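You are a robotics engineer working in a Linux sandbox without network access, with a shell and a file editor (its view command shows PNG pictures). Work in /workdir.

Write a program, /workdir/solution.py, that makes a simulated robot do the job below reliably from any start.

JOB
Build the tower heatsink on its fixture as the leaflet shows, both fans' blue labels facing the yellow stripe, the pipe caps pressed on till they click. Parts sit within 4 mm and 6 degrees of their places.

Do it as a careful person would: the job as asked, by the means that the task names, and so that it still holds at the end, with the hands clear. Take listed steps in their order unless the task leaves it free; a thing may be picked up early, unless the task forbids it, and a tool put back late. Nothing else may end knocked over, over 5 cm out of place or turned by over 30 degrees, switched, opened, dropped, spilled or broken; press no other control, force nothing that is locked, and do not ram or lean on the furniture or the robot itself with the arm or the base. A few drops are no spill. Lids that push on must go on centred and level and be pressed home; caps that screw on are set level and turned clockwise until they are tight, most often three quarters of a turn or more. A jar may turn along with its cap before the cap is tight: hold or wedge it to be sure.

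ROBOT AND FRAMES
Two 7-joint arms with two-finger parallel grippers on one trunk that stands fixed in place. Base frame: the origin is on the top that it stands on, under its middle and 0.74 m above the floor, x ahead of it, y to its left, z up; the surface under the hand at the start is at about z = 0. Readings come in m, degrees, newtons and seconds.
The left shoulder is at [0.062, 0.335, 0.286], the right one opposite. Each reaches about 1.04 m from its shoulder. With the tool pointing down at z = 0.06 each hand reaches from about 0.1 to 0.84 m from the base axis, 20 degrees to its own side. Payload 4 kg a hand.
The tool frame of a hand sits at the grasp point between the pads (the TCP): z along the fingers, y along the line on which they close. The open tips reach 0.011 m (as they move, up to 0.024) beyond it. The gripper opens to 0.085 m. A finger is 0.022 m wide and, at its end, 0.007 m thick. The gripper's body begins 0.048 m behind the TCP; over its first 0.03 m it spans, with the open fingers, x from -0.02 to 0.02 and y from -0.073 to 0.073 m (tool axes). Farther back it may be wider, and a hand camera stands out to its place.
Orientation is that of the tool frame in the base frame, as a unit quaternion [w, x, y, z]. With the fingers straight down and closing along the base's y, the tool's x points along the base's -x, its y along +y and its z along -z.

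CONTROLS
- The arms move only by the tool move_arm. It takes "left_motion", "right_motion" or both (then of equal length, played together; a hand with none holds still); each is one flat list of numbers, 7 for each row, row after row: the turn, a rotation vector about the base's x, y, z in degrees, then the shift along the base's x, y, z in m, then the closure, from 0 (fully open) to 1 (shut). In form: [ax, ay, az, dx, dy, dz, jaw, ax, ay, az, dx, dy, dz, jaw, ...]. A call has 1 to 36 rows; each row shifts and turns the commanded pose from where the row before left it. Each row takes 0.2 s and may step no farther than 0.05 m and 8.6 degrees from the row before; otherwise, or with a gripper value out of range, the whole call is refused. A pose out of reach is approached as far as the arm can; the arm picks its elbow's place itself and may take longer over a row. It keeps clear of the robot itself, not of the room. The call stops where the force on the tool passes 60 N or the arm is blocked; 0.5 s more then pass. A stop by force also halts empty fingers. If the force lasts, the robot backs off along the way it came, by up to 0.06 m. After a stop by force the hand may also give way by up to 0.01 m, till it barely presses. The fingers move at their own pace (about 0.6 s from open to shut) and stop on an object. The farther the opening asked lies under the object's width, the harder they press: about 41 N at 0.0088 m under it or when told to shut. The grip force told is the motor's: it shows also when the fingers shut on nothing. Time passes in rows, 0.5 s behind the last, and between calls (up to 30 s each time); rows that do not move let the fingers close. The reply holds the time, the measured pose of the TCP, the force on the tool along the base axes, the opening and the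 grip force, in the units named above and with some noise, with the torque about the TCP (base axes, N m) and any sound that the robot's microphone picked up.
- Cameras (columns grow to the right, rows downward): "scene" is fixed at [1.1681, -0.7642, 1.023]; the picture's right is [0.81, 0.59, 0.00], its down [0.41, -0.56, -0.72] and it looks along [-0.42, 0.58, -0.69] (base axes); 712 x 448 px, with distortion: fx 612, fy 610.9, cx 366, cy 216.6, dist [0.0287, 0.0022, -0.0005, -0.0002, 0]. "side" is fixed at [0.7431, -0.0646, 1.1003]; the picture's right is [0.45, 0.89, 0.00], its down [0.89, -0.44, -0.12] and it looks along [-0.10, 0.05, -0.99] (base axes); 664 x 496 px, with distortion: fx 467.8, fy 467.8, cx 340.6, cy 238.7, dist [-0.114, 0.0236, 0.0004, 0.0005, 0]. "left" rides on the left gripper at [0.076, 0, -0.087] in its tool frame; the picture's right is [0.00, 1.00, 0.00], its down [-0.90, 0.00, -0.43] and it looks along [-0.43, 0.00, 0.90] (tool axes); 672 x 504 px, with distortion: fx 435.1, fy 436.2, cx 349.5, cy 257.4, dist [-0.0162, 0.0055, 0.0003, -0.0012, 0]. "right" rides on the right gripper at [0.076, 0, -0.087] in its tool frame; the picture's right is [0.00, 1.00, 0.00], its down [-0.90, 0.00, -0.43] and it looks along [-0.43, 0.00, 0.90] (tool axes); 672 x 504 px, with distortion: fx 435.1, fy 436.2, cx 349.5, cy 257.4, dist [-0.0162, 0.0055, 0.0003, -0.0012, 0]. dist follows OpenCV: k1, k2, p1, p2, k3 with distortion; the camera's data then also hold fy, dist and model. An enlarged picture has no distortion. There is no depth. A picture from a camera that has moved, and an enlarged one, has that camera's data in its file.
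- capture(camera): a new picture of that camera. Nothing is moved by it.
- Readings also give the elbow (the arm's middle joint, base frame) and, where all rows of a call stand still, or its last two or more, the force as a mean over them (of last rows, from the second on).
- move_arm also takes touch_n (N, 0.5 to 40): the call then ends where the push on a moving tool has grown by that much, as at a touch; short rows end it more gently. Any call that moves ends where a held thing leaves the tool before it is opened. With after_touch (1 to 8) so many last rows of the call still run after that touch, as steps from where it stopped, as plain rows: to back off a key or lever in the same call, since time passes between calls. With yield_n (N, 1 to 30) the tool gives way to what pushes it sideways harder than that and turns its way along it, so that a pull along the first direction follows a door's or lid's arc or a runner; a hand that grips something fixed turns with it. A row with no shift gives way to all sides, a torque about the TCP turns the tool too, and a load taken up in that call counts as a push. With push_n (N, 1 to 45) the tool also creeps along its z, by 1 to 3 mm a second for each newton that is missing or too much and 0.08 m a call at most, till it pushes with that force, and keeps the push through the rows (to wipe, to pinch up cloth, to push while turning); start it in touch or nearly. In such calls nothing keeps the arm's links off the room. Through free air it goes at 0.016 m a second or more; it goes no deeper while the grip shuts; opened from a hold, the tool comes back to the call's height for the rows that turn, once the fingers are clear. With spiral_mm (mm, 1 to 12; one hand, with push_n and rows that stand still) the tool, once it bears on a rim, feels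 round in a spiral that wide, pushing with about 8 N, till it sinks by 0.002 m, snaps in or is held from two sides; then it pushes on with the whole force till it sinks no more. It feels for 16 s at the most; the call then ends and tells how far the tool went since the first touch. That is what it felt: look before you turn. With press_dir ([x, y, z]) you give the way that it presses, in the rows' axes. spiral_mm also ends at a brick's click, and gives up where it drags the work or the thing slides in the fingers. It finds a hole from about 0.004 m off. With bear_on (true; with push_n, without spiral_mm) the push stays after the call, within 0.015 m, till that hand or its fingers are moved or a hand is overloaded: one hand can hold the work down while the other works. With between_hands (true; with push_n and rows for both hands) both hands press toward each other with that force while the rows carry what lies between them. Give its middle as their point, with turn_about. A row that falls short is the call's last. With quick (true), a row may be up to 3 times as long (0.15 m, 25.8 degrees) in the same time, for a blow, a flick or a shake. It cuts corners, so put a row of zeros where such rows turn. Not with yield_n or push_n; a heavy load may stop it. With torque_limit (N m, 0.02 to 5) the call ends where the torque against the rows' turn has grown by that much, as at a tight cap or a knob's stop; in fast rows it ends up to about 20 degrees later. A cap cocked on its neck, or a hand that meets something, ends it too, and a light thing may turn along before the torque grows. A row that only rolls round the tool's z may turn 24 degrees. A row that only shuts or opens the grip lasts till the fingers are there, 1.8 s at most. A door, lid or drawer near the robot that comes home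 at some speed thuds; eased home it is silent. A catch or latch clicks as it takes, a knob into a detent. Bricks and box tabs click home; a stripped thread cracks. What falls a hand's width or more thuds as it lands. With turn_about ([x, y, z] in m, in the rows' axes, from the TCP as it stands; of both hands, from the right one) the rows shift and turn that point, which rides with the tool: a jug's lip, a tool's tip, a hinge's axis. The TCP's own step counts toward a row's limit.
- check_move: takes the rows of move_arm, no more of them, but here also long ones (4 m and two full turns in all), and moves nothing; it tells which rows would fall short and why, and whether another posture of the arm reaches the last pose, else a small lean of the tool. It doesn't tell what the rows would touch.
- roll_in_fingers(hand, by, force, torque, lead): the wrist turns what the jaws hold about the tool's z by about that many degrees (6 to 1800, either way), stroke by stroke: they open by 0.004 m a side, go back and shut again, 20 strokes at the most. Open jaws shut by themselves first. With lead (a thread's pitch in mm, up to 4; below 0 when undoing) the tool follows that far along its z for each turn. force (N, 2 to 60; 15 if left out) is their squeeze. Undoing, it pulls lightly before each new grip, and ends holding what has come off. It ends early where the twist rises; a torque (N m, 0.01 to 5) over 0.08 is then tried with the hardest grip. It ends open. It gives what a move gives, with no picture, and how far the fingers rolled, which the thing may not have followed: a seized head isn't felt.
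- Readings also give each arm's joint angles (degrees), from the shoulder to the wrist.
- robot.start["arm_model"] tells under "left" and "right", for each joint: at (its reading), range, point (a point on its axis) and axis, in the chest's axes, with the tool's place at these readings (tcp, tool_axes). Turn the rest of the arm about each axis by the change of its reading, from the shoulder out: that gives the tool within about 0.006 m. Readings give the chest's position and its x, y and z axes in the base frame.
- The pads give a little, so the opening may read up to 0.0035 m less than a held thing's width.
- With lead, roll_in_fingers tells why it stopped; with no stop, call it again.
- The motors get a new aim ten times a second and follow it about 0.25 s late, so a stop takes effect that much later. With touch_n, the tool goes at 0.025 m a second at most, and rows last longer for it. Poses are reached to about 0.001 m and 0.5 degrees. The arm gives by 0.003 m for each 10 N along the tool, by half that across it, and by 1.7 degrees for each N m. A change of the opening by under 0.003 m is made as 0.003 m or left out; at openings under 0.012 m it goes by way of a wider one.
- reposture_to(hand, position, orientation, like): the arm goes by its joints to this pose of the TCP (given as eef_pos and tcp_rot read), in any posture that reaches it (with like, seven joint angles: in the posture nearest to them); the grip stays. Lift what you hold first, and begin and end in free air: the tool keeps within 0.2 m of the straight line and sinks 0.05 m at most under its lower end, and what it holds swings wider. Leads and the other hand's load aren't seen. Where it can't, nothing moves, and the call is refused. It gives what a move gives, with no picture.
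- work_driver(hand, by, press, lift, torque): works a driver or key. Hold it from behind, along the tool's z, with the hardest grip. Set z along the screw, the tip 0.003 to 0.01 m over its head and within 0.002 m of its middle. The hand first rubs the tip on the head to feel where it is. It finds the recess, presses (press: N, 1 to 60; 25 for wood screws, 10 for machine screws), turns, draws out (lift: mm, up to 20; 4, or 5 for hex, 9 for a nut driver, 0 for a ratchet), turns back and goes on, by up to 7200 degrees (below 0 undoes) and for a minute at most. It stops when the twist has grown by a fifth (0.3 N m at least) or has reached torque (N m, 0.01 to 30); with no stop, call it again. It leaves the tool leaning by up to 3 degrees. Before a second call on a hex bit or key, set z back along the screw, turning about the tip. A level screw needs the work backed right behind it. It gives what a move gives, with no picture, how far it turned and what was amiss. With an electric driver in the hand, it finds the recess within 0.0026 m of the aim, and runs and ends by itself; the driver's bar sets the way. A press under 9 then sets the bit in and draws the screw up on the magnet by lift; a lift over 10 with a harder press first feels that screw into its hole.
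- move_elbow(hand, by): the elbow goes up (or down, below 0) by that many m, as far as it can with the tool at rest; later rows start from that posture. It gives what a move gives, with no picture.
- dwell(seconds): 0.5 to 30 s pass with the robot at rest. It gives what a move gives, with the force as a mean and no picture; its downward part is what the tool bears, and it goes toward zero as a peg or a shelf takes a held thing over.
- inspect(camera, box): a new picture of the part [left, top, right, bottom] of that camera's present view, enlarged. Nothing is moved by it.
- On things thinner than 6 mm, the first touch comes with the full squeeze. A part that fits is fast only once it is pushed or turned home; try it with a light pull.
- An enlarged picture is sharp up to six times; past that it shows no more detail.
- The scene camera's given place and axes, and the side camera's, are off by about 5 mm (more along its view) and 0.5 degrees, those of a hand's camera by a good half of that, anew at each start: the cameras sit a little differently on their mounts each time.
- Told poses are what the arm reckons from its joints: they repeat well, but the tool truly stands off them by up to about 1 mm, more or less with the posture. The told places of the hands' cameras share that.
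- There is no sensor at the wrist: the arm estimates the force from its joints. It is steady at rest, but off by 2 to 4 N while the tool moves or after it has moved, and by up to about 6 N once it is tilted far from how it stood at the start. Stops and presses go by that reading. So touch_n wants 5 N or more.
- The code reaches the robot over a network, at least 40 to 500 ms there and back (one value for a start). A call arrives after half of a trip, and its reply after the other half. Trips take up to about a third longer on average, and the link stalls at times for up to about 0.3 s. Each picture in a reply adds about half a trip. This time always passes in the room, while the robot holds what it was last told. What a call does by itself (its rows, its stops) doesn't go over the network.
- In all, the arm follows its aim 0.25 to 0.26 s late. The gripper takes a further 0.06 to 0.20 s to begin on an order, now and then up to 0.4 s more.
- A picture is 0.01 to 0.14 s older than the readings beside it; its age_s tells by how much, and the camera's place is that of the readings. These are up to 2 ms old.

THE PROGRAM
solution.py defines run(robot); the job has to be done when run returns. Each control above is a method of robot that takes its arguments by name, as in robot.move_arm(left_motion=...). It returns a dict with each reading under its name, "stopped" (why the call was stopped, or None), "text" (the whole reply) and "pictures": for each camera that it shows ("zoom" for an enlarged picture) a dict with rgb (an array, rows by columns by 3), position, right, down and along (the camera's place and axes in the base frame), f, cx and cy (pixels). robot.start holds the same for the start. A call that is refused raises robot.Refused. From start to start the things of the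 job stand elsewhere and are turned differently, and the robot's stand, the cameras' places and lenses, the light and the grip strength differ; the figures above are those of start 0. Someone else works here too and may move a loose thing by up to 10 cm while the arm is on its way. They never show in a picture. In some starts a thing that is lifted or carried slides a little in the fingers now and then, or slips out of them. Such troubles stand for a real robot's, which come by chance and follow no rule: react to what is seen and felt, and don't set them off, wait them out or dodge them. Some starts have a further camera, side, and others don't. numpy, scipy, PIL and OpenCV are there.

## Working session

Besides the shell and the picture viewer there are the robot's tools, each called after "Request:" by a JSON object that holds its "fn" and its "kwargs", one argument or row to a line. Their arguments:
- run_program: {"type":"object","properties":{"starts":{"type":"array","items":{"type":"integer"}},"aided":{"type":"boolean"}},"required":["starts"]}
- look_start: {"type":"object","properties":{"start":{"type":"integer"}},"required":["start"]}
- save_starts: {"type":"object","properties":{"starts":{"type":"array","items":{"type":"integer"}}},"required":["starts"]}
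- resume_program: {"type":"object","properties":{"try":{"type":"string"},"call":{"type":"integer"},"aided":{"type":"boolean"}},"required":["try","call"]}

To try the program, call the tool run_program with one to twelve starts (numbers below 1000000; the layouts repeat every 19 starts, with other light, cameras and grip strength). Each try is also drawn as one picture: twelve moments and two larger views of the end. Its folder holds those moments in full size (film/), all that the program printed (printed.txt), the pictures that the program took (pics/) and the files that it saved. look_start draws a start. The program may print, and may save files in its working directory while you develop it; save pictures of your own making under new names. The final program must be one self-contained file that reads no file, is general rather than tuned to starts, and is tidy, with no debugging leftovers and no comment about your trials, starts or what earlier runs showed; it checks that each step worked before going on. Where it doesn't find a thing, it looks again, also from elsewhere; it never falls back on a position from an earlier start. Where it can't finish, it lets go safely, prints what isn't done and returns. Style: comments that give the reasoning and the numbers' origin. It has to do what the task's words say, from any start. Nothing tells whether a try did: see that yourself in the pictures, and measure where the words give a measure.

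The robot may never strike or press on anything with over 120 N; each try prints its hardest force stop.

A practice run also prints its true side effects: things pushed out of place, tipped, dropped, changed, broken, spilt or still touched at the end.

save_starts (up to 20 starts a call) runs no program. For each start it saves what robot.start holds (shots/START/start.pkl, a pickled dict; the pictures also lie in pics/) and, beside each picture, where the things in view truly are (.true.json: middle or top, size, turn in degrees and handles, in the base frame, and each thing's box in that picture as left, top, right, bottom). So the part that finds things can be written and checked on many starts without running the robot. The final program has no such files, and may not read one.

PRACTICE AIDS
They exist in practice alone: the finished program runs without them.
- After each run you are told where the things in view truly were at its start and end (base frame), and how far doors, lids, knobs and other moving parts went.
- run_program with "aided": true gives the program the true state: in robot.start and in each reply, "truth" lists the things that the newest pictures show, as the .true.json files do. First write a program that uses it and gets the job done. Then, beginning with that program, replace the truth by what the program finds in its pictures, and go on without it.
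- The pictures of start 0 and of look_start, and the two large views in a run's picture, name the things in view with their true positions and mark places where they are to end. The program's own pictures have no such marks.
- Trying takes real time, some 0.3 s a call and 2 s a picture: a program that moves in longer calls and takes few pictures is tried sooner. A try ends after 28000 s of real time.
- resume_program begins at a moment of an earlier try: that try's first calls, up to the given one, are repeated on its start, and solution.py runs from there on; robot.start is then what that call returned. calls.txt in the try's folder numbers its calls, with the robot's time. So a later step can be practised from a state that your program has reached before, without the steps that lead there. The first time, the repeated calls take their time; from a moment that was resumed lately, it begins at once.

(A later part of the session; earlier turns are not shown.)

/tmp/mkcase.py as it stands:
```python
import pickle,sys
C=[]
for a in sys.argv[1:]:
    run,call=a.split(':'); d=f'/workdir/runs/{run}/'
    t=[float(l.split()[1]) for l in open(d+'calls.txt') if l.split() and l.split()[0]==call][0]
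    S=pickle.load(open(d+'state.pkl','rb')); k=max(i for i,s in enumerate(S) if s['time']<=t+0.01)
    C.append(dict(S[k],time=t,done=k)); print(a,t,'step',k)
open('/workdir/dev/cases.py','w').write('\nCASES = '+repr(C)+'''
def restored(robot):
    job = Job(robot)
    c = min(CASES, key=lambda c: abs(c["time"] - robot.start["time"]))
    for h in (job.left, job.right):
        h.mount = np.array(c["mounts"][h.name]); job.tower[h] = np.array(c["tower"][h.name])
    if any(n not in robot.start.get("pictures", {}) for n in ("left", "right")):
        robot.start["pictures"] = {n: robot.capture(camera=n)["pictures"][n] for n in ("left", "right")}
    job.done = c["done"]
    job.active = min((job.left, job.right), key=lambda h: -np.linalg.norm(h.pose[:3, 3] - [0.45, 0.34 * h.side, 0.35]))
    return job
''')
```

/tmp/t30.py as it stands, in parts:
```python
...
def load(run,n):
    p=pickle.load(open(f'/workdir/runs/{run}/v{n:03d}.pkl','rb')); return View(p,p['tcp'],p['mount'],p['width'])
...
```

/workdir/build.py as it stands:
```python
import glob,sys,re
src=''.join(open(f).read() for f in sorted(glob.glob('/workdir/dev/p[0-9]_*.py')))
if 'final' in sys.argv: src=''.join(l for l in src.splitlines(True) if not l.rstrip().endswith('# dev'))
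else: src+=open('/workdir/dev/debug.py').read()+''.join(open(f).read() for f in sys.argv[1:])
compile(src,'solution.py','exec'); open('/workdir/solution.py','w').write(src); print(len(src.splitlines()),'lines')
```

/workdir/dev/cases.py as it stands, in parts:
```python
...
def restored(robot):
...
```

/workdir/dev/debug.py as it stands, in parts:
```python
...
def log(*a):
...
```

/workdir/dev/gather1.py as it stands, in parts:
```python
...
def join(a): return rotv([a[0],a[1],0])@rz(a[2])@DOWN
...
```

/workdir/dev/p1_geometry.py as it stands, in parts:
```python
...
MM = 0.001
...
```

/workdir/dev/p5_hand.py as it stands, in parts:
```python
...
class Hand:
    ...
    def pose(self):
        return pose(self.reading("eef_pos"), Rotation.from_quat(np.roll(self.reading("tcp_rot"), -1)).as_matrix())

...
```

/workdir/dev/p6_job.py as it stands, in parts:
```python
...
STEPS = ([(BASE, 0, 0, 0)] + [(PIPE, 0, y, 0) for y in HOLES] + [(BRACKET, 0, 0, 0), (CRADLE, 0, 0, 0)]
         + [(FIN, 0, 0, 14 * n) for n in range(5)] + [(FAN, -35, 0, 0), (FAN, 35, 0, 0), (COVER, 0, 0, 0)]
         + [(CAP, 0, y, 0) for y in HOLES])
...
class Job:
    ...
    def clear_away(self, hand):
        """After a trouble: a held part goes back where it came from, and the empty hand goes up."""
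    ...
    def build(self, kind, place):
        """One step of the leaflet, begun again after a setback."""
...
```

View /workdir/runs/047_start130/film.png

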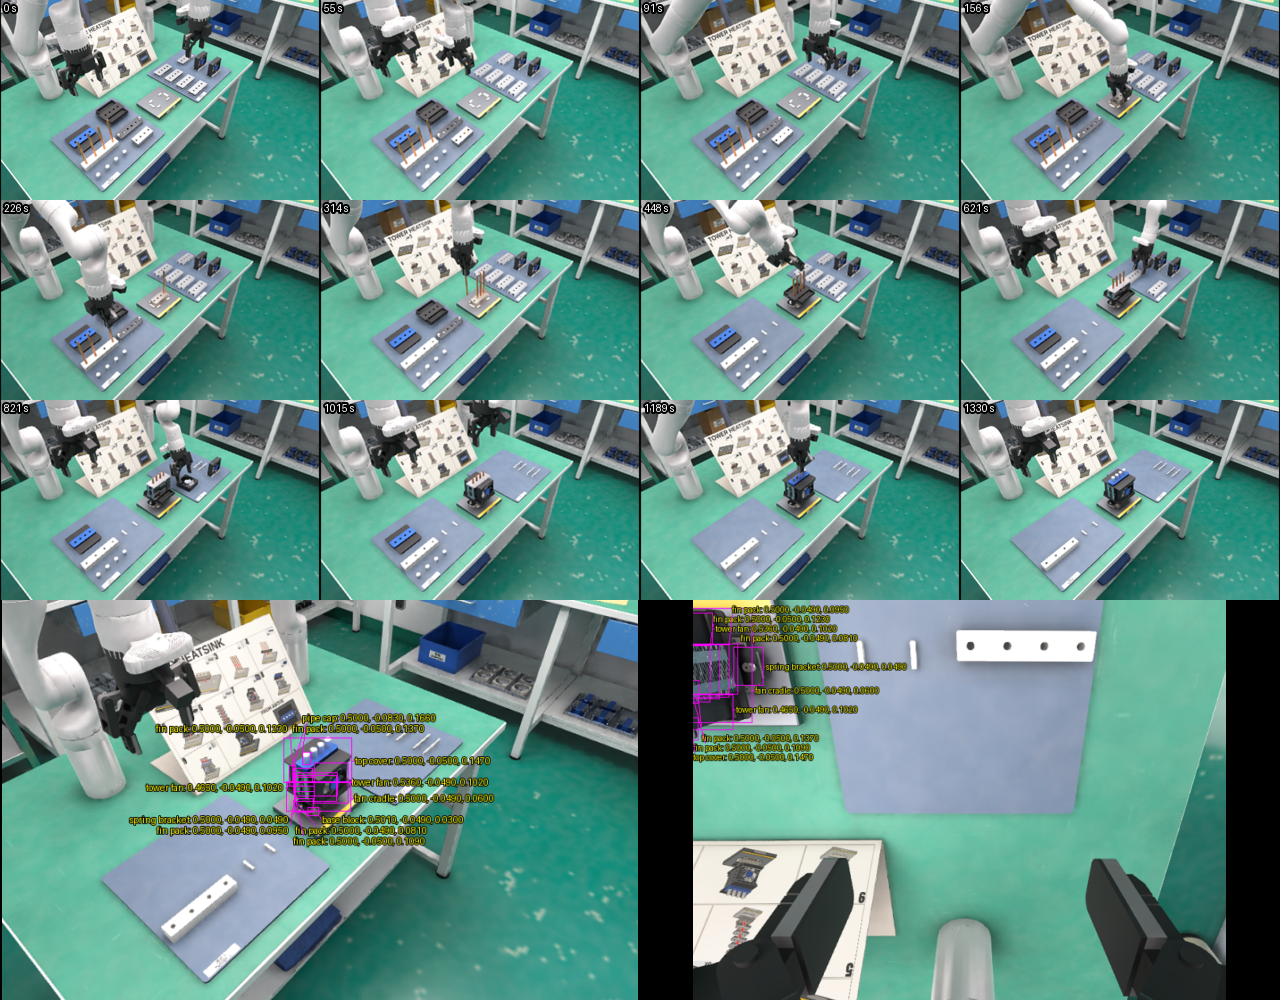

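```bash
cd /workdir && for s in 047_start126 047_start130 047_start133 044_start121 047_start124; do echo "== $s"; awk '/^---- fin pack \[0, 0, 28/{p=1} p' runs/$s/log.txt | grep -E "^(seat|TROUBLE|on cap)" | cut -c1-150; done
```

```text
== 047_start126
seat True 0.6 [1.8 1.  2.2] [ 0.3 -0.   0.6 -0.2 -0.  -0.1]
seated fin pack [-1.2  0.3 -0.5  0.  -0.1  0. ] q 0.91/1.00 #63
seat True 0.9 [-0.3  1.7  1.1] [ 0.7 -1.   0.9  0.1  0.2 -0.1]
seated fin pack [-1.6 -0.8 -0.7 -0.  -0.1  0. ] q 0.90/0.88 #67
seat True 0.8 [1.2 0.5 1.7] [ 0.9 -0.1  0.8 -0.1 -0.4  0.1]
seated fin pack [-1.9  0.2 -0.8 -0.  -0.1  0.1] q 0.82/0.65 #72
seat True -0.8 [1.8 0.3 2.3] [-0.8 -0.3 -0.8 -0.3  0.1 -0.1]
seated fan [-1.2 -0.4 -0.7 -0.  -0.   0. ] q 0.75/1.00 #77
seat True -1.3 [0.1 0.3 2.9] [ 0.7 -0.1 -1.3 -0.1  0.2  0.1]
seated fan [ 0.4 -0.3 -0.8 -0.1 -0.2  0.1] q 0.92/1.00 #81
seat True 0.9 [-0.9 -1.6  1.5] [ 0.1  0.6  0.9 -0.1 -0.  -0.2]
seated top cover [-1.   0.6 -0.1 -0.2 -0.  -0. ] q 0.94/1.00 #86
seat True 0.8 [-0.6 -0.1  0.2] [ 0.7 -0.5  0.8  0.3  0.   0.2]
on cap 1.2 0
seated pipe cap [-0.1 -1.1  0.   0.   0.   0. ] q 1.00/1.00 #91
seat True 1.1 [-2.  -2.2  0.4] [ 0.7 -0.1  1.1  0.3 -0.3  0.1]
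on cap 1.3 0
seated pipe cap [-0.1 -1.   0.   0.   0.   0. ] q 1.00/1.00 #95
seat True 1.0 [-0.3 -1.   0.5] [ 0.2  0.4  1.   0.1  0.  -0.3]
on cap 1.3 0
seated pipe cap [-0.5 -1.1  0.   0.   0.   0. ] q 1.00/1.00 #99
seat True 1.1 [-0.2 -0.3  0.8] [ 0.4 -0.   1.1 -0.  -0.1  0.2]
on cap 1.3 0
seated pipe cap [-0.6 -1.1  0.   0.   0.   0. ] q 1.00/1.00 #103
== 047_start130
seat True 1.6 [-1.5  1.3  1.9] [ 0.7 -0.8  1.6 -0.2 -0.2 -0. ]
seated fin pack [-0.5 -1.2  0.2 -0.1 -0.1  0.1] q 0.94/0.94 #58
seat True 1.5 [-1.   0.5  1.1] [ 0.4 -0.4  1.5 -0.3 -0.3  0.2]
seated fin pack [-0.4 -0.6  0.5 -0.1 -0.1  0.1] q 0.94/1.00 #62
seat True 1.8 [-0.2 -0.4  2.7] [ 0.3 -0.9  1.8 -0.2 -0.1  0. ]
seated fin pack [-0.9 -0.9  0.6 -0.2 -0.1 -0. ] q 0.88/1.00 #66
TROUBLE the fan slipped out of the fingers [464.3   5.7 261.3 179.7   0.5  -0.7]
seated fan [-0.5  0.2 -0.1  0.  -0.  -0. ] q 0.38/0.00 #70
seated fan [-0.9  0.3  0.   0.  -0.  -0. ] q 0.32/0.00 #71
seated fan [-0.5 -3.6 -0.1 -0.   0.  -0.1] q 0.27/0.00 #72
TROUBLE the fan had to be set down for a better grip [353.8  -3.5  73.8  84.  -83.8  58.9]
seat True -0.2 [-0.5 -1.1  1.4] [-0.6 -0.1 -0.2 -0.2 -0.3 -0.3]
seated fan [-0.6 -0.2 -0.1 -0.  -0.1 -0.4] q 0.73/0.93 #105
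seat True -0.4 [ 0.3 -0.9  2. ] [ 0.2  0.3 -0.4  0.1  0.3  0.3]
seated fan [ 0.3  0.3 -0.1  0.  -0.1  0.3] q 0.82/0.87 #110
seat True 1.6 [0.3 1.  1.4] [ 0.3  0.1  1.6  0.1 -0.  -0. ]
seated top cover [-0.7  0.3  0.4  0.  -0.   0. ] q 0.94/1.00 #115
seat True -0.0 [ 0.5 -0.3  1.2] [ 0.7  0.4 -0.  -0.1  0.2 -0.1]
on cap 0.7 0
seated pipe cap [-0.4 -0.   0.   0.   0.   0. ] q 1.00/1.00 #120
seat True 1.4 [-0.6 -1.   0.8] [ 0.5  0.9  1.4 -0.  -0.3  0.4]
on cap 0.9 0
seated pipe cap [-0.7 -0.6  0.   0.   0.   0. ] q 1.00/1.00 #124
seat True 0.6 [ 1.4 -1.1  1.1] [ 1.   0.   0.6 -0.2 -0.2 -0.1]
on cap 0.9 0
seated pipe cap [0.4 0.2 0.  0.  0.  0. ] q 1.00/1.00 #128
seat True 1.3 [ 0.6 -0.6  2. ] [ 0.5 -0.1  1.3  0.1 -0.2  0.2]
on cap 1.0 0
seated pipe cap [-0.4 -0.8  0.   0.   0.   0. ] q 1.00/1.00 #132
== 047_start133
seat True 1.4 [-0.9 -0.9  2.9] [ 0.6 -0.3  1.4 -0.2  0.1 -0.2]
seated fin pack [ 1.1 -0.7 -0.3 -0.   0.1 -0.3] q 0.93/0.94 #110
seat True 1.5 [-1.8 -0.2  0.3] [ 0.8 -0.1  1.5  0.2  0.   0.1]
seated fin pack [ 1.5 -0.4 -0.1 -0.   0.1 -0.1] q 0.88/0.76 #114
seat True 1.4 [-3.4  0.4  2.2] [ 0.3  0.4  1.4 -0.2  0.   0.2]
seated fin pack [ 1.6  0.3 -0.1 -0.   0.1 -0. ] q 0.88/0.82 #118
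seat True -0.3 [-1.   0.5  1.4] [ 0.1  0.  -0.3  0.1  0.4  0.3]
seated fan [ 0.8  0.1 -0.2 -0.1 -0.   0. ] q 0.75/1.00 #123
seat True 4.4 [-1.3  0.1  2.8] [ 0.7 -0.3  4.4  0.1  0.2 -0.1]
seat False -0.9 [0.1 0.8 5.8] [ 1.   0.2 -0.9  0.  -0.3 -0.1]
seated fan [ 1.2  0.4 -0.1 -0.  -0.  -0.2] q 0.98/1.00 #128
seat True 1.2 [ 2.4 -0.4  2.5] [-0.1  0.4  1.2 -0.1  0.   0.1]
seated top cover [ 1.5  0.3 -0.2 -0.1  0.  -0.1] q 0.94/1.00 #133
seat True 0.7 [ 1.9 -0.4  2.6] [ 0.4  0.   0.7  0.2 -0.   0. ]
on cap -0.2 0
seated pipe cap [-0.9 -1.7  0.   0.   0.   0. ] q 1.00/1.00 #138
seat True 0.6 [ 2.1 -0.8  2.8] [0.3 0.2 0.6 0.3 0.1 0. ]
on cap -0.1 0
seated pipe cap [-0.4 -0.5  0.   0.   0.   0. ] q 1.00/1.00 #142
seat True 0.7 [ 1.1 -0.8  2.4] [-0.   0.4  0.7  0.4 -0.2 -0.1]
on cap -0.1 0
seated pipe cap [ 0.2 -0.1  0.   0.   0.   0. ] q 1.00/1.00 #146
seat True 1.0 [ 1.1 -3.   2.6] [ 1.1  0.7  1.   0.3 -0.3  0. ]
on cap 0.1 0
seated pipe cap [0.2 0.2 0.  0.  0.  0. ] q 1.00/1.00 #150
== 044_start121
seat True 0.8 [-0.5 -0.1  2.9] [ 0.3  0.4  0.8 -0.1  0.2  0. ]
seated fin pack [ 1.2  0.5 -1.  -0.   0.1 -0.1] q 0.91/0.88 #69
seat True 0.6 [-0.4 -0.6  3.1] [ 0.7 -0.2  0.6 -0.1  0.  -0.1]
seated fin pack [ 1.5  0.2 -0.7  0.1  0.1  0. ] q 0.91/0.88 #73
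seat True 0.9 [0.7 0.3 2.7] [ 0.  -0.1  0.9  0.  -0.3  0.1]
seated fin pack [ 1.4  0.2 -1.1 -0.   0.1  0. ] q 0.87/0.82 #83
seat True -1.0 [-0.5  0.3  2.4] [-0.7  0.1 -1.  -0.1 -0.1  0.1]
seated fan [ 0.7  0.  -0.8 -0.  -0.   0.2] q 0.75/1.00 #88
seat True -0.7 [-1.   0.3  1.3] [ 0.5  0.1 -0.7 -0.1  0.3 -0.2]
seated fan [ 0.5 -0.1 -0.6 -0.  -0.3 -0.2] q 0.96/1.00 #92
seat True 1.1 [ 0.8 -0.1  1.6] [ 0.2  0.5  1.1 -0.1  0.  -0. ]
seated top cover [ 1.1  0.4 -0.2 -0.   0.  -0. ] q 0.92/1.00 #97
seat True 1.2 [-0.2 -1.1  2.1] [0.5 0.1 1.2 0.1 0.  0.4]
on cap 1.1 0
seated pipe cap [ 0.5 -1.5  0.   0.   0.   0. ] q 1.00/1.00 #102
seat True 0.6 [ 0.6 -0.3  0.8] [ 0.1  1.   0.6 -0.5  0.  -0.1]
on cap 1.2 0
seated pipe cap [ 0.1 -0.5  0.   0.   0.   0. ] q 1.00/1.00 #106
seat True 1.0 [ 0.9 -0.2  0.6] [ 0.5  0.6  1.  -0.1  0.4 -0.1]
on cap 1.3 0
seated pipe cap [ 0.2 -0.2  0.   0.   0.   0. ] q 1.00/1.00 #110
seat True 0.7 [-0.4 -0.4  0.6] [ 1.2  1.   0.7 -0.2 -0.2 -0.1]
on cap 1.3 0
seated pipe cap [0.6 0.2 0.  0.  0.  0. ] q 1.00/1.00 #114
== 047_start124
seat True 1.1 [-0.1 -0.5 -0.3] [-0.3 -0.2  1.1 -0.1  0.2 -0.4]
seated fin pack [ 1.4 -0.3 -0.7 -0.   0.1 -0.1] q 0.93/0.88 #58
seat True 1.2 [1.7 0.6 1.2] [ 0.6  0.2  1.2 -0.1 -0.3  0.3]
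seated fin pack [ 1.4 -0.1 -0.4 -0.   0.1  0.1] q 0.91/0.88 #62
seat True 1.0 [ 0.9  0.4 -0.6] [ 0.7 -0.2  1.   0.1 -0.   0. ]
seated fin pack [ 1.6 -0.1 -0.3  0.   0.1  0. ] q 0.93/0.88 #66
seat True -0.3 [ 0.4 -0.7  0.4] [-0.4  0.1 -0.3  0.  -0.3 -0.1]
seated fan [ 0.9 -0.1 -0.4  0.1 -0.  -0.2] q 0.76/1.00 #71
seat True -0.3 [0.1 0.5 0.7] [ 0.8 -0.  -0.3  0.   0.1  0.2]
seated fan [ 0.5  0.1 -0.6 -0.  -0.3  0.3] q 0.95/0.93 #75
seat True 1.2 [-0.6 -0.4  4. ] [ 0.5 -0.4  1.2 -0.  -0.  -0.2]
seated top cover [ 1.2 -0.2 -0.2 -0.   0.1 -0. ] q 0.94/1.00 #80
seat True 1.4 [-1.3  0.9  3.7] [ 0.6  0.8  1.4 -0.  -0.1  0.1]
on cap 1.0 0
seated pipe cap [-0.4 -0.1  0.   0.   0.   0. ] q 1.00/1.00 #85
seat True 1.4 [0.7 0.4 5. ] [ 0.2  0.7  1.4  0.2 -0.1 -0.4]
on cap 0.9 0
seated pipe cap [-0.4  0.2  0.   0.   0.   0. ] q 1.00/1.00 #89
seat True 1.1 [0.3 0.3 3.6] [-0.2  0.8  1.1 -0.1  0.   0.1]
on cap 0.9 0
seated pipe cap [-0.7 -0.5  0.   0.   0.   0. ] q 1.00/1.00 #93
seat True 1.5 [0.4 2.  4.3] [0.3 0.3 1.5 0.4 0.1 0.1]
on cap 1.0 0
seated pipe cap [-1.  -1.4  0.   0.   0.   0. ] q 1.00/1.00 #103
```

```bash
cd /workdir && for s in 047_start126 047_start130 047_start133 047_start124; do echo "== $s"; awk '/^---- pipe cap/{p=1} p' runs/$s/log.txt | grep -E "^(press|on cap|----)" | cut -c1-100; done; ls runs/047_start126/film runs/047_start126 | grep -v -E "^(v|o)[0-9]" | tr '\n' ' '
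```

```text
== 047_start126
---- pipe cap [0, 33, 0] 918.8
on cap 1.2 0
press 1.0 [-1.2  0.2  4.2] [0. 0. 0.] 0
press 0.8 [-1.4  0.   8. ] [ 0.   0.1 -0. ] 0
press 0.7 [-1.3 -0.9 12. ] [-0.1  0.1 -0. ] 0
press -0.0 [-1.3 -1.  14.7] [ 0.8  0.5 -0. ] 1
press -0.1 [-1.5 -1.  17.7] [ 0.1  0.7 -0. ] 1
---- pipe cap [0, 11, 0] 991.7
on cap 1.3 0
press 1.1 [-0.6 -1.2  3.8] [0. 0. 0.] 0
press 1.0 [-0.3 -0.9  7.6] [-0.1  0.  -0. ] 0
press 0.7 [-1.1 -1.7 11. ] [-0.1 -0.1 -0. ] 0
press 0.7 [-0.8 -2.2 14.9] [ 0.9  0.1 -0. ] 0
press 0.5 [-0.2 -1.4 16.9] [ 0.9  0.6 -0. ] 0
press -0.2 [-1.1 -0.7 21.3] [ 0.4  0.6 -0. ] 1
---- pipe cap [0, -11, 0] 1058.0
on cap 1.3 0
press 1.2 [ 0.1 -0.9  4.1] [0. 0. 0.] 0
press 1.0 [ 0.1 -1.   8.1] [ 0.  -0.1 -0. ] 0
press 0.8 [ 0.2 -2.  11.9] [ 0.3 -0.1 -0. ] 0
press 0.7 [ 0.1 -1.6 14.6] [ 0.2  0.5 -0. ] 0
press 0.5 [ 0.4 -1.4 17.9] [ 0.7  0.5 -0. ] 0
press 0.2 [ 2.2 -1.5 21.5] [ 0.7  0.3 -0. ] 0
press -0.3 [ 1.4 -1.5 25.6] [ 0.6  0.4 -0. ] 1
---- pipe cap [0, -33, 0] 1124.5
on cap 1.3 0
press 1.0 [-0.4 -1.3  3.7] [0. 0. 0.] 0
press 0.8 [-0.6 -1.2  7.7] [ 0.1  0.1 -0. ] 0
press 0.7 [-0.6 -1.2 11.6] [ 0.3  0.1 -0. ] 0
press 0.6 [-0.1 -0.7 14.3] [ 0.5  0.8 -0. ] 0
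press 0.4 [-0.2 -0.3 18.1] [ 0.6  0.6 -0. ] 0
press -0.6 [-1.  -0.2 20.4] [ 0.3  0.2 -0. ] 1
== 047_start130
---- pipe cap [0, 33, 0] 1065.9
on cap 0.7 0
press 0.5 [ 0.1 -0.6  4.5] [0. 0. 0.] 0
press 0.7 [-0.2 -1.   9.1] [ 0.3  0.1 -0. ] 0
press 0.5 [-0.1 -1.9 13.4] [0.5 0.2 0. ] 0
press 0.3 [-0.7 -1.5 15.8] [ 0.   0.4 -0. ] 0
press -0.4 [-0.8 -0.8 19.7] [ 0.9  0.5 -0. ] 1
---- pipe cap [0, 11, 0] 1136.6
on cap 0.9 0
press 0.7 [ 0.6 -0.6  4.5] [0. 0. 0.] 0
press 0.5 [ 0.6 -0.4  8.9] [-0.1 -0.2 -0. ] 0
press 0.3 [-0.4 -0.4 13.3] [-0.1 -0.3 -0. ] 0
press 0.2 [ 0.3 -1.3 18.3] [ 1.1 -0.3 -0. ] 0
press 0.1 [ 0.7 -1.1 21.4] [ 0.7  0.6 -0. ] 0
press -0.6 [-0.3 -0.6 25.8] [ 0.3  0.8 -0. ] 1
---- pipe cap [0, -11, 0] 1200.0
on cap 0.9 0
press 0.7 [0.2 0.  5.8] [0. 0. 0.] 0
press 0.4 [ 0.   0.  10.5] [ 0.1  0.  -0. ] 0
press -0.3 [-0.4 -1.3 13.4] [ 0.5 -0.1 -0. ] 1
press -0.4 [-0.2 -2.  17.5] [ 0.6  0.  -0. ] 1
---- pipe cap [0, -33, 0] 1258.5
on cap 1.0 0
press 0.8 [-0.7 -0.3  5.4] [0. 0. 0.] 0
press 0.6 [-0.7 -0.3  9.8] [ 0.  -0.1 -0. ] 0
press 0.4 [-0.6 -0.6 14.3] [ 0.4 -0.2 -0. ] 0
press 0.1 [-0.7 -0.7 17.5] [ 0.2  0.5 -0. ] 0
press -0.0 [-0.6 -0.8 21.7] [ 0.9  0.4 -0. ] 0
press -1.1 [-0.5 -1.  25.5] [ 0.4  0.4 -0. ] 1
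== 047_start133
---- pipe cap [0, 33, 0] 1133.2
on cap -0.2 0
press -0.5 [-0.1 -0.6 12.2] [0. 0. 0.] 0
press -0.6 [ 0.2 -0.5 15.8] [ 0.5  0.5 -0. ] 0
press -1.0 [ 0.1 -0.6 20.2] [ 0.3  0.4 -0. ] 0
press -1.6 [ 1.8 -0.4 23. ] [ 0.6  0.3 -0. ] 1
press -1.7 [ 2.1 -0.4 26.9] [ 1.2  0.4 -0. ] 1
---- pipe cap [0, 11, 0] 1203.1
on cap -0.1 0
press -0.3 [ 1.1 -0.5  6.8] [0. 0. 0.] 0
press -0.3 [-0.1 -0.5  9.1] [-0.2  0.1 -0. ] 0
press -0.5 [ 1.1 -0.1 12.3] [ 0.6  0.1 -0. ] 0
press -0.6 [ 1.7 -0.4 15.3] [ 0.7  0.5 -0. ] 0
press -1.3 [ 1.6 -0.8 19. ] [ 0.2  0.4 -0. ] 1
---- pipe cap [0, -11, 0] 1265.1
on cap -0.1 0
press -0.3 [ 1.1 -1.2  5.6] [0. 0. 0.] 0
press -0.3 [ 0.6 -1.3  9.8] [ 0.5 -0.3 -0. ] 0
press -0.5 [ 1.2 -1.  14. ] [ 0.7  0.4 -0. ] 0
press -0.7 [ 1.6 -0.8 17.9] [ 0.3  0.  -0. ] 0
press -1.8 [ 1.7 -0.9 20.6] [ 0.2  0.3 -0. ] 1
---- pipe cap [0, -33, 0] 1328.7
on cap 0.1 0
press -0.1 [ 0.8 -0.5  6.4] [0. 0. 0.] 0
press -0.4 [ 1.3 -0.9 10.8] [-0.2  0.  -0. ] 0
press -0.8 [ 0.7 -1.3 14.8] [ 0.1  0.3 -0. ] 0
press -1.0 [ 0.8 -0.6 17.8] [ 0.8  0.8 -0. ] 0
press -1.7 [ 0.8 -1.1 19.8] [ 0.4  0.5 -0. ] 1
== 047_start124
---- pipe cap [0, 33, 0] 815.7
on cap 1.0 0
press 0.8 [-0.6  0.8  8.1] [0. 0. 0.] 0
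press 0.6 [-0.4  1.  12.1] [ 0.2  0.2 -0. ] 0
press 0.2 [-0.3  1.4 16. ] [ 0.4  0.5 -0. ] 0
press 0.0 [-0.8  1.2 18.2] [ 0.7  0.2 -0. ] 0
press -0.9 [ 0.   1.7 21.8] [ 0.9  0.4 -0. ] 1
---- pipe cap [0, 11, 0] 882.9
on cap 0.9 0
press 0.7 [0.7 0.9 7.1] [0. 0. 0.] 0
press 0.5 [ 0.3  0.  11.4] [-0.1  0.  -0. ] 0
press 0.4 [ 0.2 -0.4 16.1] [ 0.2  0.1 -0. ] 0
press 0.0 [ 0.4 -0.7 20.1] [ 0.5  0.2 -0. ] 0
press -1.0 [-0.7 -0.2 21.8] [ 0.4  1.  -0. ] 1
---- pipe cap [0, -11, 0] 946.4
on cap 0.9 0
press 0.6 [-0.3  1.6  7.6] [0. 0. 0.] 0
press 0.1 [-0.3  1.7 11.8] [ 0.7  0.8 -0. ] 0
press -0.8 [-0.2  2.4 14.7] [ 0.5  0.  -0. ] 1
press -1.0 [ 0.   2.2 19. ] [ 0.4  0.5 -0. ] 1
---- pipe cap [0, -33, 0] 1004.4
on cap 1.0 0
press 0.8 [-0.3  1.2  8.2] [0. 0. 0.] 0
press 0.6 [-0.8  0.8 11.7] [-0.3 -0.1 -0. ] 0
press 0.1 [-1.2 -0.3 16.8] [ 0.1  0.1 -0. ] 0
press 0.3 [-0.6  0.5 19.5] [ 1.3  0.6 -0. ] 0
press 0.1 [-0.7  0.2 24.4] [ 0.3  0.9 -0. ] 0
press -0.9 [-1.   0.8 26.9] [ 0.7  0.9 -0. ] 1
runs/047_start126: calls.txt film film.png log.txt pics printed.txt solution.py state.pkl  runs/047_start126/film: 00_0s.png 01_56s.png 02_94s.png 03_136s.png 04_191s.png 05_275s.png 06_395s.png 07_546s.png 08_764s.png 09_896s.png 10_1050s.png 11_1197s.png 
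```

```bash
cd /workdir && awk '$2>=918.5 && $2<919.5' runs/047_start126/calls.txt; awk '$2>=840 && $2<919.5' runs/047_start126/calls.txt | head -3; grep -a "^---- top" runs/047_start126/log.txt; ls shots/*/ | head -8; python3 -c "
import json,glob
f=glob.glob('/workdir/shots/*/pics/*side*.true.json')[0]; d=json.load(open(f)); print(type(d)); print(json.dumps(d)[:900])"
```

```text
385 918.8 s move_arm
386 919.0 s inspect
349 841.2 s move_arm
350 842.3 s move_arm
351 843.4 s move_arm
---- top cover [0, 0, 0] 861.4
shots/0/:
pics
start.pkl

shots/1/:
pics
start.pkl

<class 'dict'>
{"time_s": 0.0, "things": [{"name": "base block", "centre": [0.635, -0.195, 0.018], "size": [0.084, 0.038, 0.024], "yaw": 90.0, "tilt": 0, "foot_top_z": [0.006, 0.03], "box": [281, 175, 316, 211]}, {"name": "spring bracket", "centre": [0.56, -0.195, 0.021], "size": [0.128, 0.038, 0.014], "yaw": 90.0, "tilt": 0, "foot_top_z": [0.014, 0.028], "box": [300, 153, 342, 195]}, {"name": "fan cradle", "centre": [0.445, -0.19, 0.021], "size": [0.104, 0.104, 0.03], "yaw": 90.0, "tilt": 0, "foot_top_z": [0.006, 0.036], "box": [328, 118, 383, 172]}, {"name": "tower fan", "centre": [0.62, 0.35, 0.046], "size": [0.08, 0.025, 0.08], "yaw": 90.0, "tilt": 0, "foot_top_z": [0.006, 0.086], "box": [443, 335, 483, 371]}, {"name": "tower fan", "centre": [0.535, 0.35, 0.046], "size": [0.08, 0.025, 0.08], "yaw": 90.0, "tilt": 0, "foot_top_z": [0.006, 0.086], "box": [468, 310, 509, 345]}, {"name": "fin pack", "ce
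```

```bash
cd /workdir && awk '$2>=861.2 && $2<861.6' runs/047_start126/calls.txt; cat > /tmp/watch.py <<'E'

_lm = log_move
_last = [None]
def log_move(h, options):
    _lm(h, options)
    if h.pose[2, 3] < 0.23 and abs(h.pose[1, 3]) < 0.1 and WATCH[0]:
        t = h.robot.capture(camera="scene").get("truth")
        t = t["things"] if isinstance(t, dict) else t
        s = " | ".join(f"{x['name'][:9]} {x['centre'][2]*1e3:.1f} t{x.get('tilt')}" for x in t if abs(x['centre'][1]) < 0.06 and x['name'] in ('fin pack', 'top cover', 'short heat pipe', 'fan cradle'))
        if s != _last[0]: log("TRUTH", s)
        _last[0] = s
WATCH = [True]
def run(robot):
    job = restored(robot)
    for kind, *place in STEPS[job.done:]:
        log("----", kind.name, place, job.active.reply["time"], job)
        job.build(kind, np.array(place) * MM)
        job.done += 1
    job.clear_away(job.active)
E
python3 /tmp/mkcase.py 047_start126:385 && python3 build.py dev/cases.py /tmp/watch.py
```

```text
359 861.4 s move_arm
047_start126:385 918.8 step 15
1544 lines
```

Request:
{"fn": "resume_program", "kwargs": {
  "try": "047_start126",
  "call": 385,
  "aided": true
}}

```text
start 126: the program ran to its end; ended at 1219 s after 204 calls; force stops 0; side effects: none; picture: runs/048_start126/film.png
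truly, at the start (base frame, m): base block middle [0.635, -0.195, 0.018], turned 90.0 degrees; spring bracket middle [0.56, -0.195, 0.021], turned 90.0 degrees; fan cradle middle [0.445, -0.19, 0.021], turned 90.0 degrees; tower fan middle [0.62, 0.35, 0.046], turned 90.0 degrees; tower fan middle [0.535, 0.35, 0.046], turned 90.0 degrees; fin pack middle [0.631, 0.19, 0.013], turned 90.0 degrees; fin pack middle [0.557, 0.19, 0.013], turned 90.0 degrees; fin pack middle [0.483, 0.19, 0.013], turned 90.0 degrees; fin pack middle [0.409, 0.19, 0.013], turned 90.0 degrees; fin pack middle [0.435, 0.35, 0.013], turned 90.0 degrees; top cover middle [0.46, -0.35, 0.015], turned 90.0 degrees; short heat pipe middle [0.57, -0.41, 0.082], turned 90.0 degrees; short heat pipe middle [0.57, -0.37, 0.082], turned 90.0 degrees; short heat pipe middle [0.57, -0.33, 0.082], turned 90.0 degrees; short heat pipe middle [0.57, -0.29, 0.082], turned 90.0 degrees; pipe cap middle [0.635, -0.41, 0.017], turned 90.0 degrees
truly, at the end (base frame, m): base block middle [0.55, 0.0, 0.03], turned 90.0 degrees; spring bracket middle [0.551, -0.001, 0.049], turned 90.0 degrees; fan cradle middle [0.55, -0.001, 0.06], turned 90.0 degrees; tower fan middle [0.586, -0.002, 0.102], turned 90.0 degrees; tower fan middle [0.515, -0.001, 0.102], turned 90.0 degrees; fin pack middle [0.55, -0.002, 0.123], turned 89.0 degrees; fin pack middle [0.55, -0.001, 0.095], turned 89.0 degrees; fin pack middle [0.55, -0.002, 0.109], turned 89.0 degrees; fin pack middle [0.55, -0.002, 0.137], turned 89.0 degrees; fin pack middle [0.55, -0.001, 0.081], turned 90.0 degrees; top cover middle [0.55, -0.002, 0.147], turned 89.0 degrees; short heat pipe middle [0.55, -0.034, 0.098], turned 91.0 degrees; short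 heat pipe middle [0.55, -0.012, 0.098], turned 91.0 degrees; short heat pipe middle [0.55, 0.032, 0.099], turned 87.0 degrees; short heat pipe middle [0.55, 0.01, 0.098], turned 88.0 degrees; pipe cap middle [0.55, 0.008, 0.167], turned 89.0 degrees
```

```bash
cd /workdir && grep -E "^(----|TRUTH|seat|press|on cap|entry)" runs/048*/log.txt | cut -c1-260
```

```text
---- pipe cap [0, 33, 0] 918.8
TRUTH fan cradl 60.0 t0 | fin pack 123.0 t3 | fin pack 95.0 t4 | fin pack 109.0 t4 | fin pack 137.0 t3 | fin pack 81.0 t4 | top cover 147.0 t3 | short hea 98.0 t1 | short hea 98.0 t1 | short hea 98.0 t1 | short hea 98.0 t1
TRUTH fan cradl 60.0 t0 | fin pack 123.0 t3 | fin pack 95.0 t3 | fin pack 109.0 t3 | fin pack 137.0 t3 | fin pack 81.0 t3 | top cover 147.0 t2 | short hea 98.0 t0 | short hea 98.0 t0 | short hea 98.0 t0 | short hea 98.0 t0
entry False 5.9 [ 0.1 -0.4 -0.1]
TRUTH fan cradl 60.0 t0 | fin pack 123.0 t3 | fin pack 95.0 t3 | fin pack 109.0 t3 | fin pack 137.0 t3 | fin pack 80.0 t3 | top cover 147.0 t2 | short hea 98.0 t0 | short hea 98.0 t0 | short hea 98.0 t0 | short hea 98.0 t0
TRUTH fan cradl 60.0 t0 | fin pack 123.0 t3 | fin pack 95.0 t3 | fin pack 109.0 t3 | fin pack 137.0 t3 | fin pack 81.0 t3 | top cover 147.0 t2 | short hea 98.0 t0 | short hea 98.0 t0 | short hea 98.0 t0 | short hea 98.0 t0
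seat True 1.3 [ 0.1 -1.   0.7] [ 0.7  0.3  1.3  0.  -0.   0.2]
on cap 1.5 0
press 1.2 [ 0.8 -0.8  3.6] [0. 0. 0.] 0
TRUTH fan cradl 60.0 t0 | fin pack 123.0 t2 | fin pack 95.0 t3 | fin pack 109.0 t3 | fin pack 137.0 t2 | fin pack 81.0 t3 | top cover 147.0 t2 | short hea 98.0 t0 | short hea 98.0 t0 | short hea 98.0 t0 | short hea 98.0 t0
press 1.1 [ 0.6 -1.3  7.2] [-0.2 -0.2 -0. ] 0
TRUTH fan cradl 60.0 t0 | fin pack 123.0 t2 | fin pack 95.0 t2 | fin pack 109.0 t2 | fin pack 137.0 t2 | fin pack 81.0 t2 | top cover 147.0 t2 | short hea 98.0 t0 | short hea 98.0 t0 | short hea 98.0 t1 | short hea 98.0 t1
press 0.7 [ 0.  -2.1 10.8] [ 0.3  0.  -0. ] 0
TRUTH fan cradl 60.0 t0 | fin pack 123.0 t2 | fin pack 95.0 t3 | fin pack 109.0 t2 | fin pack 137.0 t2 | fin pack 80.0 t3 | top cover 147.0 t2 | short hea 98.0 t0 | short hea 98.0 t0 | short hea 98.0 t1 | short hea 98.0 t0
press 0.9 [-0.1 -2.3 14.7] [ 1.   0.3 -0. ] 0
TRUTH fan cradl 60.0 t0 | fin pack 123.0 t2 | fin pack 94.0 t3 | fin pack 109.0 t2 | fin pack 137.0 t2 | fin pack 80.0 t3 | top cover 147.0 t2 | short hea 98.0 t0 | short hea 98.0 t0 | short hea 98.0 t1 | short hea 98.0 t0
press 0.8 [-0.3 -2.1 17.2] [ 0.5  1.  -0. ] 0
TRUTH fan cradl 60.0 t0 | fin pack 123.0 t2 | fin pack 95.0 t2 | fin pack 109.0 t2 | fin pack 137.0 t2 | fin pack 80.0 t2 | top cover 147.0 t2 | short hea 98.0 t0 | short hea 98.0 t0 | short hea 98.0 t1 | short hea 98.0 t1
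press 0.3 [-0.6 -0.5 20.2] [ 0.1  0.8 -0. ] 0
TRUTH fan cradl 60.0 t0 | fin pack 123.0 t2 | fin pack 95.0 t2 | fin pack 109.0 t2 | fin pack 137.0 t2 | fin pack 81.0 t2 | top cover 147.0 t1 | short hea 98.0 t0 | short hea 98.0 t1 | short hea 98.0 t1 | short hea 98.0 t1
press 0.4 [-0.5 -0.4 24.2] [ 0.1  0.2 -0. ] 0
TRUTH fan cradl 60.0 t1 | fin pack 123.0 t2 | fin pack 94.0 t3 | fin pack 108.0 t2 | fin pack 137.0 t2 | fin pack 80.0 t3 | top cover 147.0 t1 | short hea 98.0 t1 | short hea 98.0 t1 | short hea 98.0 t1 | short hea 98.0 t1
press -0.4 [-2.1 -0.2 28.3] [ 0.8  0.6 -0. ] 1
TRUTH fan cradl 60.0 t0 | fin pack 123.0 t3 | fin pack 95.0 t3 | fin pack 109.0 t3 | fin pack 137.0 t3 | fin pack 80.0 t3 | top cover 147.0 t2 | short hea 98.0 t1 | short hea 98.0 t1 | short hea 99.0 t1 | short hea 98.0 t1
seated pipe cap [-0.8 -1.7  0.   0.   0.   0. ] q 1.00/1.00 #5
---- pipe cap [0, 11, 0] 1002.0
entry False 5.8 [-1.  -0.3 -0.8]
TRUTH fan cradl 60.0 t0 | fin pack 123.0 t3 | fin pack 95.0 t3 | fin pack 109.0 t3 | fin pack 137.0 t3 | fin pack 80.0 t3 | top cover 147.0 t2 | short hea 98.0 t1 | short hea 98.0 t1 | short hea 99.0 t1 | short hea 98.0 t0
TRUTH fan cradl 60.0 t0 | fin pack 123.0 t2 | fin pack 95.0 t3 | fin pack 109.0 t3 | fin pack 137.0 t2 | fin pack 81.0 t3 | top cover 147.0 t2 | short hea 98.0 t0 | short hea 98.0 t0 | short hea 99.0 t0 | short hea 98.0 t0
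seat True 1.1 [ 0.2 -1.   0.5] [ 0.1  0.   1.1  0.5 -0.1 -0.3]
TRUTH fan cradl 60.0 t0 | fin pack 123.0 t3 | fin pack 95.0 t3 | fin pack 109.0 t3 | fin pack 137.0 t2 | fin pack 81.0 t3 | top cover 147.0 t2 | short hea 98.0 t0 | short hea 98.0 t0 | short hea 99.0 t0 | short hea 98.0 t0
TRUTH fan cradl 60.0 t0 | fin pack 123.0 t2 | fin pack 95.0 t3 | fin pack 109.0 t3 | fin pack 137.0 t2 | fin pack 81.0 t3 | top cover 147.0 t2 | short hea 98.0 t0 | short hea 98.0 t0 | short hea 99.0 t1 | short hea 98.0 t0
on cap 1.6 0
press 1.4 [-0.5 -0.6  3.7] [0. 0. 0.] 0
TRUTH fan cradl 60.0 t0 | fin pack 123.0 t2 | fin pack 95.0 t2 | fin pack 109.0 t2 | fin pack 137.0 t2 | fin pack 81.0 t2 | top cover 147.0 t2 | short hea 98.0 t0 | short hea 98.0 t0 | short hea 99.0 t1 | short hea 98.0 t0
press 1.2 [-1.  -0.1  7.9] [-0.1 -0.1 -0. ] 0
press 0.7 [-1.3 -0.7 11.8] [ 0.2  0.  -0. ] 0
press 0.5 [-1.4 -1.3 15.5] [ 1.   0.4 -0. ] 0
TRUTH fan cradl 60.0 t0 | fin pack 123.0 t2 | fin pack 95.0 t2 | fin pack 109.0 t2 | fin pack 137.0 t2 | fin pack 81.0 t2 | top cover 147.0 t2 | short hea 98.0 t0 | short hea 98.0 t0 | short hea 99.0 t0 | short hea 98.0 t0
press 0.6 [-0.6 -0.2 17.5] [ 0.9  0.5 -0. ] 0
TRUTH fan cradl 60.0 t0 | fin pack 123.0 t2 | fin pack 95.0 t2 | fin pack 109.0 t2 | fin pack 137.0 t2 | fin pack 80.0 t2 | top cover 147.0 t2 | short hea 98.0 t0 | short hea 98.0 t0 | short hea 99.0 t0 | short hea 98.0 t0
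press 0.4 [-0.5 -1.3 20.9] [ 0.1 -0.1 -0. ] 0
TRUTH fan cradl 60.0 t0 | fin pack 123.0 t2 | fin pack 94.0 t2 | fin pack 108.0 t2 | fin pack 137.0 t2 | fin pack 80.0 t2 | top cover 147.0 t2 | short hea 98.0 t0 | short hea 98.0 t0 | short hea 98.0 t0 | short hea 98.0 t0
press -0.1 [-1.1 -1.6 24.9] [ 0.2  0.3 -0. ] 1
TRUTH fan cradl 60.0 t0 | fin pack 123.0 t2 | fin pack 95.0 t2 | fin pack 109.0 t2 | fin pack 137.0 t2 | fin pack 81.0 t2 | top cover 147.0 t2 | short hea 98.0 t1 | short hea 98.0 t1 | short hea 99.0 t1 | short hea 98.0 t1
seated pipe cap [-1.2 -1.4  0.   0.   0.   0. ] q 1.00/1.00 #9
---- pipe cap [0, -11, 0] 1077.5
entry False 6.0 [ 0.4 -1.1  0. ]
TRUTH fan cradl 60.0 t0 | fin pack 123.0 t2 | fin pack 95.0 t2 | fin pack 109.0 t2 | fin pack 137.0 t2 | fin pack 81.0 t2 | top cover 147.0 t2 | short hea 98.0 t1 | short hea 98.0 t0 | short hea 99.0 t1 | short hea 98.0 t1
seat True 2.3 [-0.4 -1.9 -0.1] [ 0.3  0.5  2.3 -0.5  0.   0.1]
TRUTH fan cradl 60.0 t0 | fin pack 123.0 t2 | fin pack 95.0 t2 | fin pack 109.0 t2 | fin pack 137.0 t2 | fin pack 81.0 t2 | top cover 147.0 t2 | short hea 98.0 t0 | short hea 98.0 t0 | short hea 99.0 t1 | short hea 98.0 t1
on cap 1.3 0
press 1.1 [ 0.1 -0.8  3.2] [0. 0. 0.] 0
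TRUTH fan cradl 60.0 t0 | fin pack 123.0 t2 | fin pack 95.0 t2 | fin pack 109.0 t2 | fin pack 137.0 t2 | fin pack 81.0 t2 | top cover 147.0 t2 | short hea 98.0 t0 | short hea 98.0 t1 | short hea 99.0 t1 | short hea 98.0 t1
press 0.9 [-0.2 -0.9  7.3] [-0.3 -0.2 -0. ] 0
TRUTH fan cradl 60.0 t0 | fin pack 123.0 t2 | fin pack 95.0 t2 | fin pack 109.0 t2 | fin pack 137.0 t2 | fin pack 81.0 t2 | top cover 147.0 t2 | short hea 98.0 t0 | short hea 98.0 t1 | short hea 99.0 t1 | short hea 98.0 t0
press 0.6 [-0.6 -1.3 11.5] [ 0.5 -0.2 -0. ] 0
press -0.2 [ 0.2 -0.2 14.3] [ 0.9  0.8 -0. ] 1
TRUTH fan cradl 60.0 t0 | fin pack 123.0 t2 | fin pack 94.0 t2 | fin pack 109.0 t2 | fin pack 137.0 t2 | fin pack 80.0 t2 | top cover 147.0 t2 | short hea 98.0 t0 | short hea 98.0 t1 | short hea 99.0 t1 | short hea 98.0 t1
press -0.4 [-0.4 -1.4 18. ] [ 0.1  0.2 -0. ] 1
TRUTH fan cradl 60.0 t0 | fin pack 123.0 t2 | fin pack 95.0 t2 | fin pack 109.0 t2 | fin pack 137.0 t2 | fin pack 81.0 t2 | top cover 147.0 t2 | short hea 98.0 t0 | short hea 98.0 t1 | short hea 99.0 t0 | short hea 98.0 t0
seated pipe cap [ 0.4 -1.   0.   0.   0.   0. ] q 1.00/1.00 #13
---- pipe cap [0, -33, 0] 1147.6
entry False 5.9 [-0.1 -0.5 -0.1]
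TRUTH fan cradl 60.0 t0 | fin pack 123.0 t2 | fin pack 95.0 t2 | fin pack 109.0 t2 | fin pack 137.0 t2 | fin pack 81.0 t2 | top cover 147.0 t2 | short hea 98.0 t0 | short hea 98.0 t0 | short hea 99.0 t0 | short hea 98.0 t0
seat True 1.3 [-1.2 -1.1  0.4] [ 0.1 -0.   1.3  0.1  0.1  0.2]
on cap 1.4 0
press 1.1 [-0.1 -1.4  3.1] [0. 0. 0.] 0
press 0.9 [-0.3 -1.5  7. ] [ 0.4  0.4 -0. ] 0
press 0.7 [-0.2 -1.2 11.3] [ 0.7  0.2 -0. ] 0
press 0.6 [-0.4 -1.9 15.6] [ 0.5  0.3 -0. ] 0
press 0.3 [ 0.  -1.6 18.3] [ 0.8  0.5 -0. ] 0
TRUTH fan cradl 60.0 t0 | fin pack 123.0 t2 | fin pack 95.0 t2 | fin pack 109.0 t2 | fin pack 137.0 t2 | fin pack 81.0 t2 | top cover 147.0 t2 | short hea 98.0 t1 | short hea 98.0 t1 | short hea 99.0 t0 | short hea 98.0 t0
press -0.7 [ 1.  -0.6 21.5] [-0.2  0.9 -0. ] 1
TRUTH fan cradl 60.0 t0 | fin pack 123.0 t2 | fin pack 95.0 t2 | fin pack 109.0 t2 | fin pack 137.0 t2 | fin pack 81.0 t2 | top cover 147.0 t2 | short hea 98.0 t1 | short hea 98.0 t1 | short hea 99.0 t1 | short hea 98.0 t1
seated pipe cap [-1.  -1.7  0.   0.   0.   0. ] q 0.97/1.00 #17
```

```bash
cd /workdir && grep -a "^----" runs/047_start126/log.txt | sed -n 8,16p; t=$(grep -a "^---- fin pack \[0, 0, 56" runs/047_start126/log.txt | awk '{print $NF}'); c=$(awk -v t=$t '$2==t{print $1}' runs/047_start126/calls.txt | head -1); echo $t $c; sed -i 's/STEPS\[job.done:\]/STEPS[job.done:15]/; s/h.pose\[2, 3\] < 0.23 and abs(h.pose\[1, 3\]) < 0.1/h.pose[2, 3] < 0.27 and abs(h.pose[1, 3]) < 0.12/' /tmp/watch.py; sed -i "s/{x\['name'\]\[:9\]} //; s/, 'short heat pipe', 'fan cradle'//" /tmp/watch.py; python3 /tmp/mkcase.py 047_start126:$c && python3 build.py dev/cases.py /tmp/watch.py
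```

```text
---- fin pack [0, 0, 0] 459.6
---- fin pack [0, 0, 14] 523.7
---- fin pack [0, 0, 28] 570.1
---- fin pack [0, 0, 42] 657.7
---- fin pack [0, 0, 56] 701.6
---- fan [-35, 0, 0] 756.5
---- fan [35, 0, 0] 811.9
---- top cover [0, 0, 0] 861.4
---- pipe cap [0, 33, 0] 918.8
701.6 288
047_start126:288 701.6 step 11
1544 lines
```

Request:
{"fn": "resume_program", "kwargs": {
  "try": "047_start126",
  "call": 288,
  "aided": true
}}

```text
start 126: the program ran to its end; ended at 932 s after 136 calls; force stops 0; side effects: none; picture: runs/049_start126/film.png
truly, at the start (base frame, m): base block middle [0.635, -0.195, 0.018], turned 90.0 degrees; spring bracket middle [0.56, -0.195, 0.021], turned 90.0 degrees; fan cradle middle [0.445, -0.19, 0.021], turned 90.0 degrees; tower fan middle [0.62, 0.35, 0.046], turned 90.0 degrees; tower fan middle [0.535, 0.35, 0.046], turned 90.0 degrees; fin pack middle [0.631, 0.19, 0.013], turned 90.0 degrees; fin pack middle [0.557, 0.19, 0.013], turned 90.0 degrees; fin pack middle [0.483, 0.19, 0.013], turned 90.0 degrees; fin pack middle [0.409, 0.19, 0.013], turned 90.0 degrees; fin pack middle [0.435, 0.35, 0.013], turned 90.0 degrees; top cover middle [0.46, -0.35, 0.015], turned 90.0 degrees; short heat pipe middle [0.57, -0.41, 0.082], turned 90.0 degrees; short heat pipe middle [0.57, -0.37, 0.082], turned 90.0 degrees; short heat pipe middle [0.57, -0.33, 0.082], turned 90.0 degrees; short heat pipe middle [0.57, -0.29, 0.082], turned 90.0 degrees; pipe cap middle [0.635, -0.41, 0.017], turned 90.0 degrees
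truly, at the end (base frame, m): base block middle [0.55, 0.0, 0.03], turned 90.0 degrees; spring bracket middle [0.551, -0.001, 0.049], turned 90.0 degrees; fan cradle middle [0.55, 0.0, 0.06], turned 90.0 degrees; tower fan middle [0.586, -0.001, 0.102], turned 90.0 degrees; tower fan middle [0.515, -0.001, 0.102], turned 90.0 degrees; fin pack middle [0.55, -0.001, 0.123], turned 90.0 degrees; fin pack middle [0.55, -0.001, 0.095], turned 90.0 degrees; fin pack middle [0.55, -0.001, 0.109], turned 90.0 degrees; fin pack middle [0.55, -0.001, 0.137], turned 90.0 degrees; fin pack middle [0.55, 0.0, 0.081], turned 90.0 degrees; top cover middle [0.55, 0.0, 0.147], turned 90.0 degrees; short heat pipe middle [0.55, -0.034, 0.098], turned 91.0 degrees; short heat pipe middle [0.55, -0.012, 0.098], turned 90.0 degrees; short heat pipe middle [0.55, 0.032, 0.098], turned 89.0 degrees; short heat pipe middle [0.55, 0.01, 0.098], turned 90.0 degrees; pipe cap middle [0.635, -0.41, 0.017], turned 90.0 degrees
```

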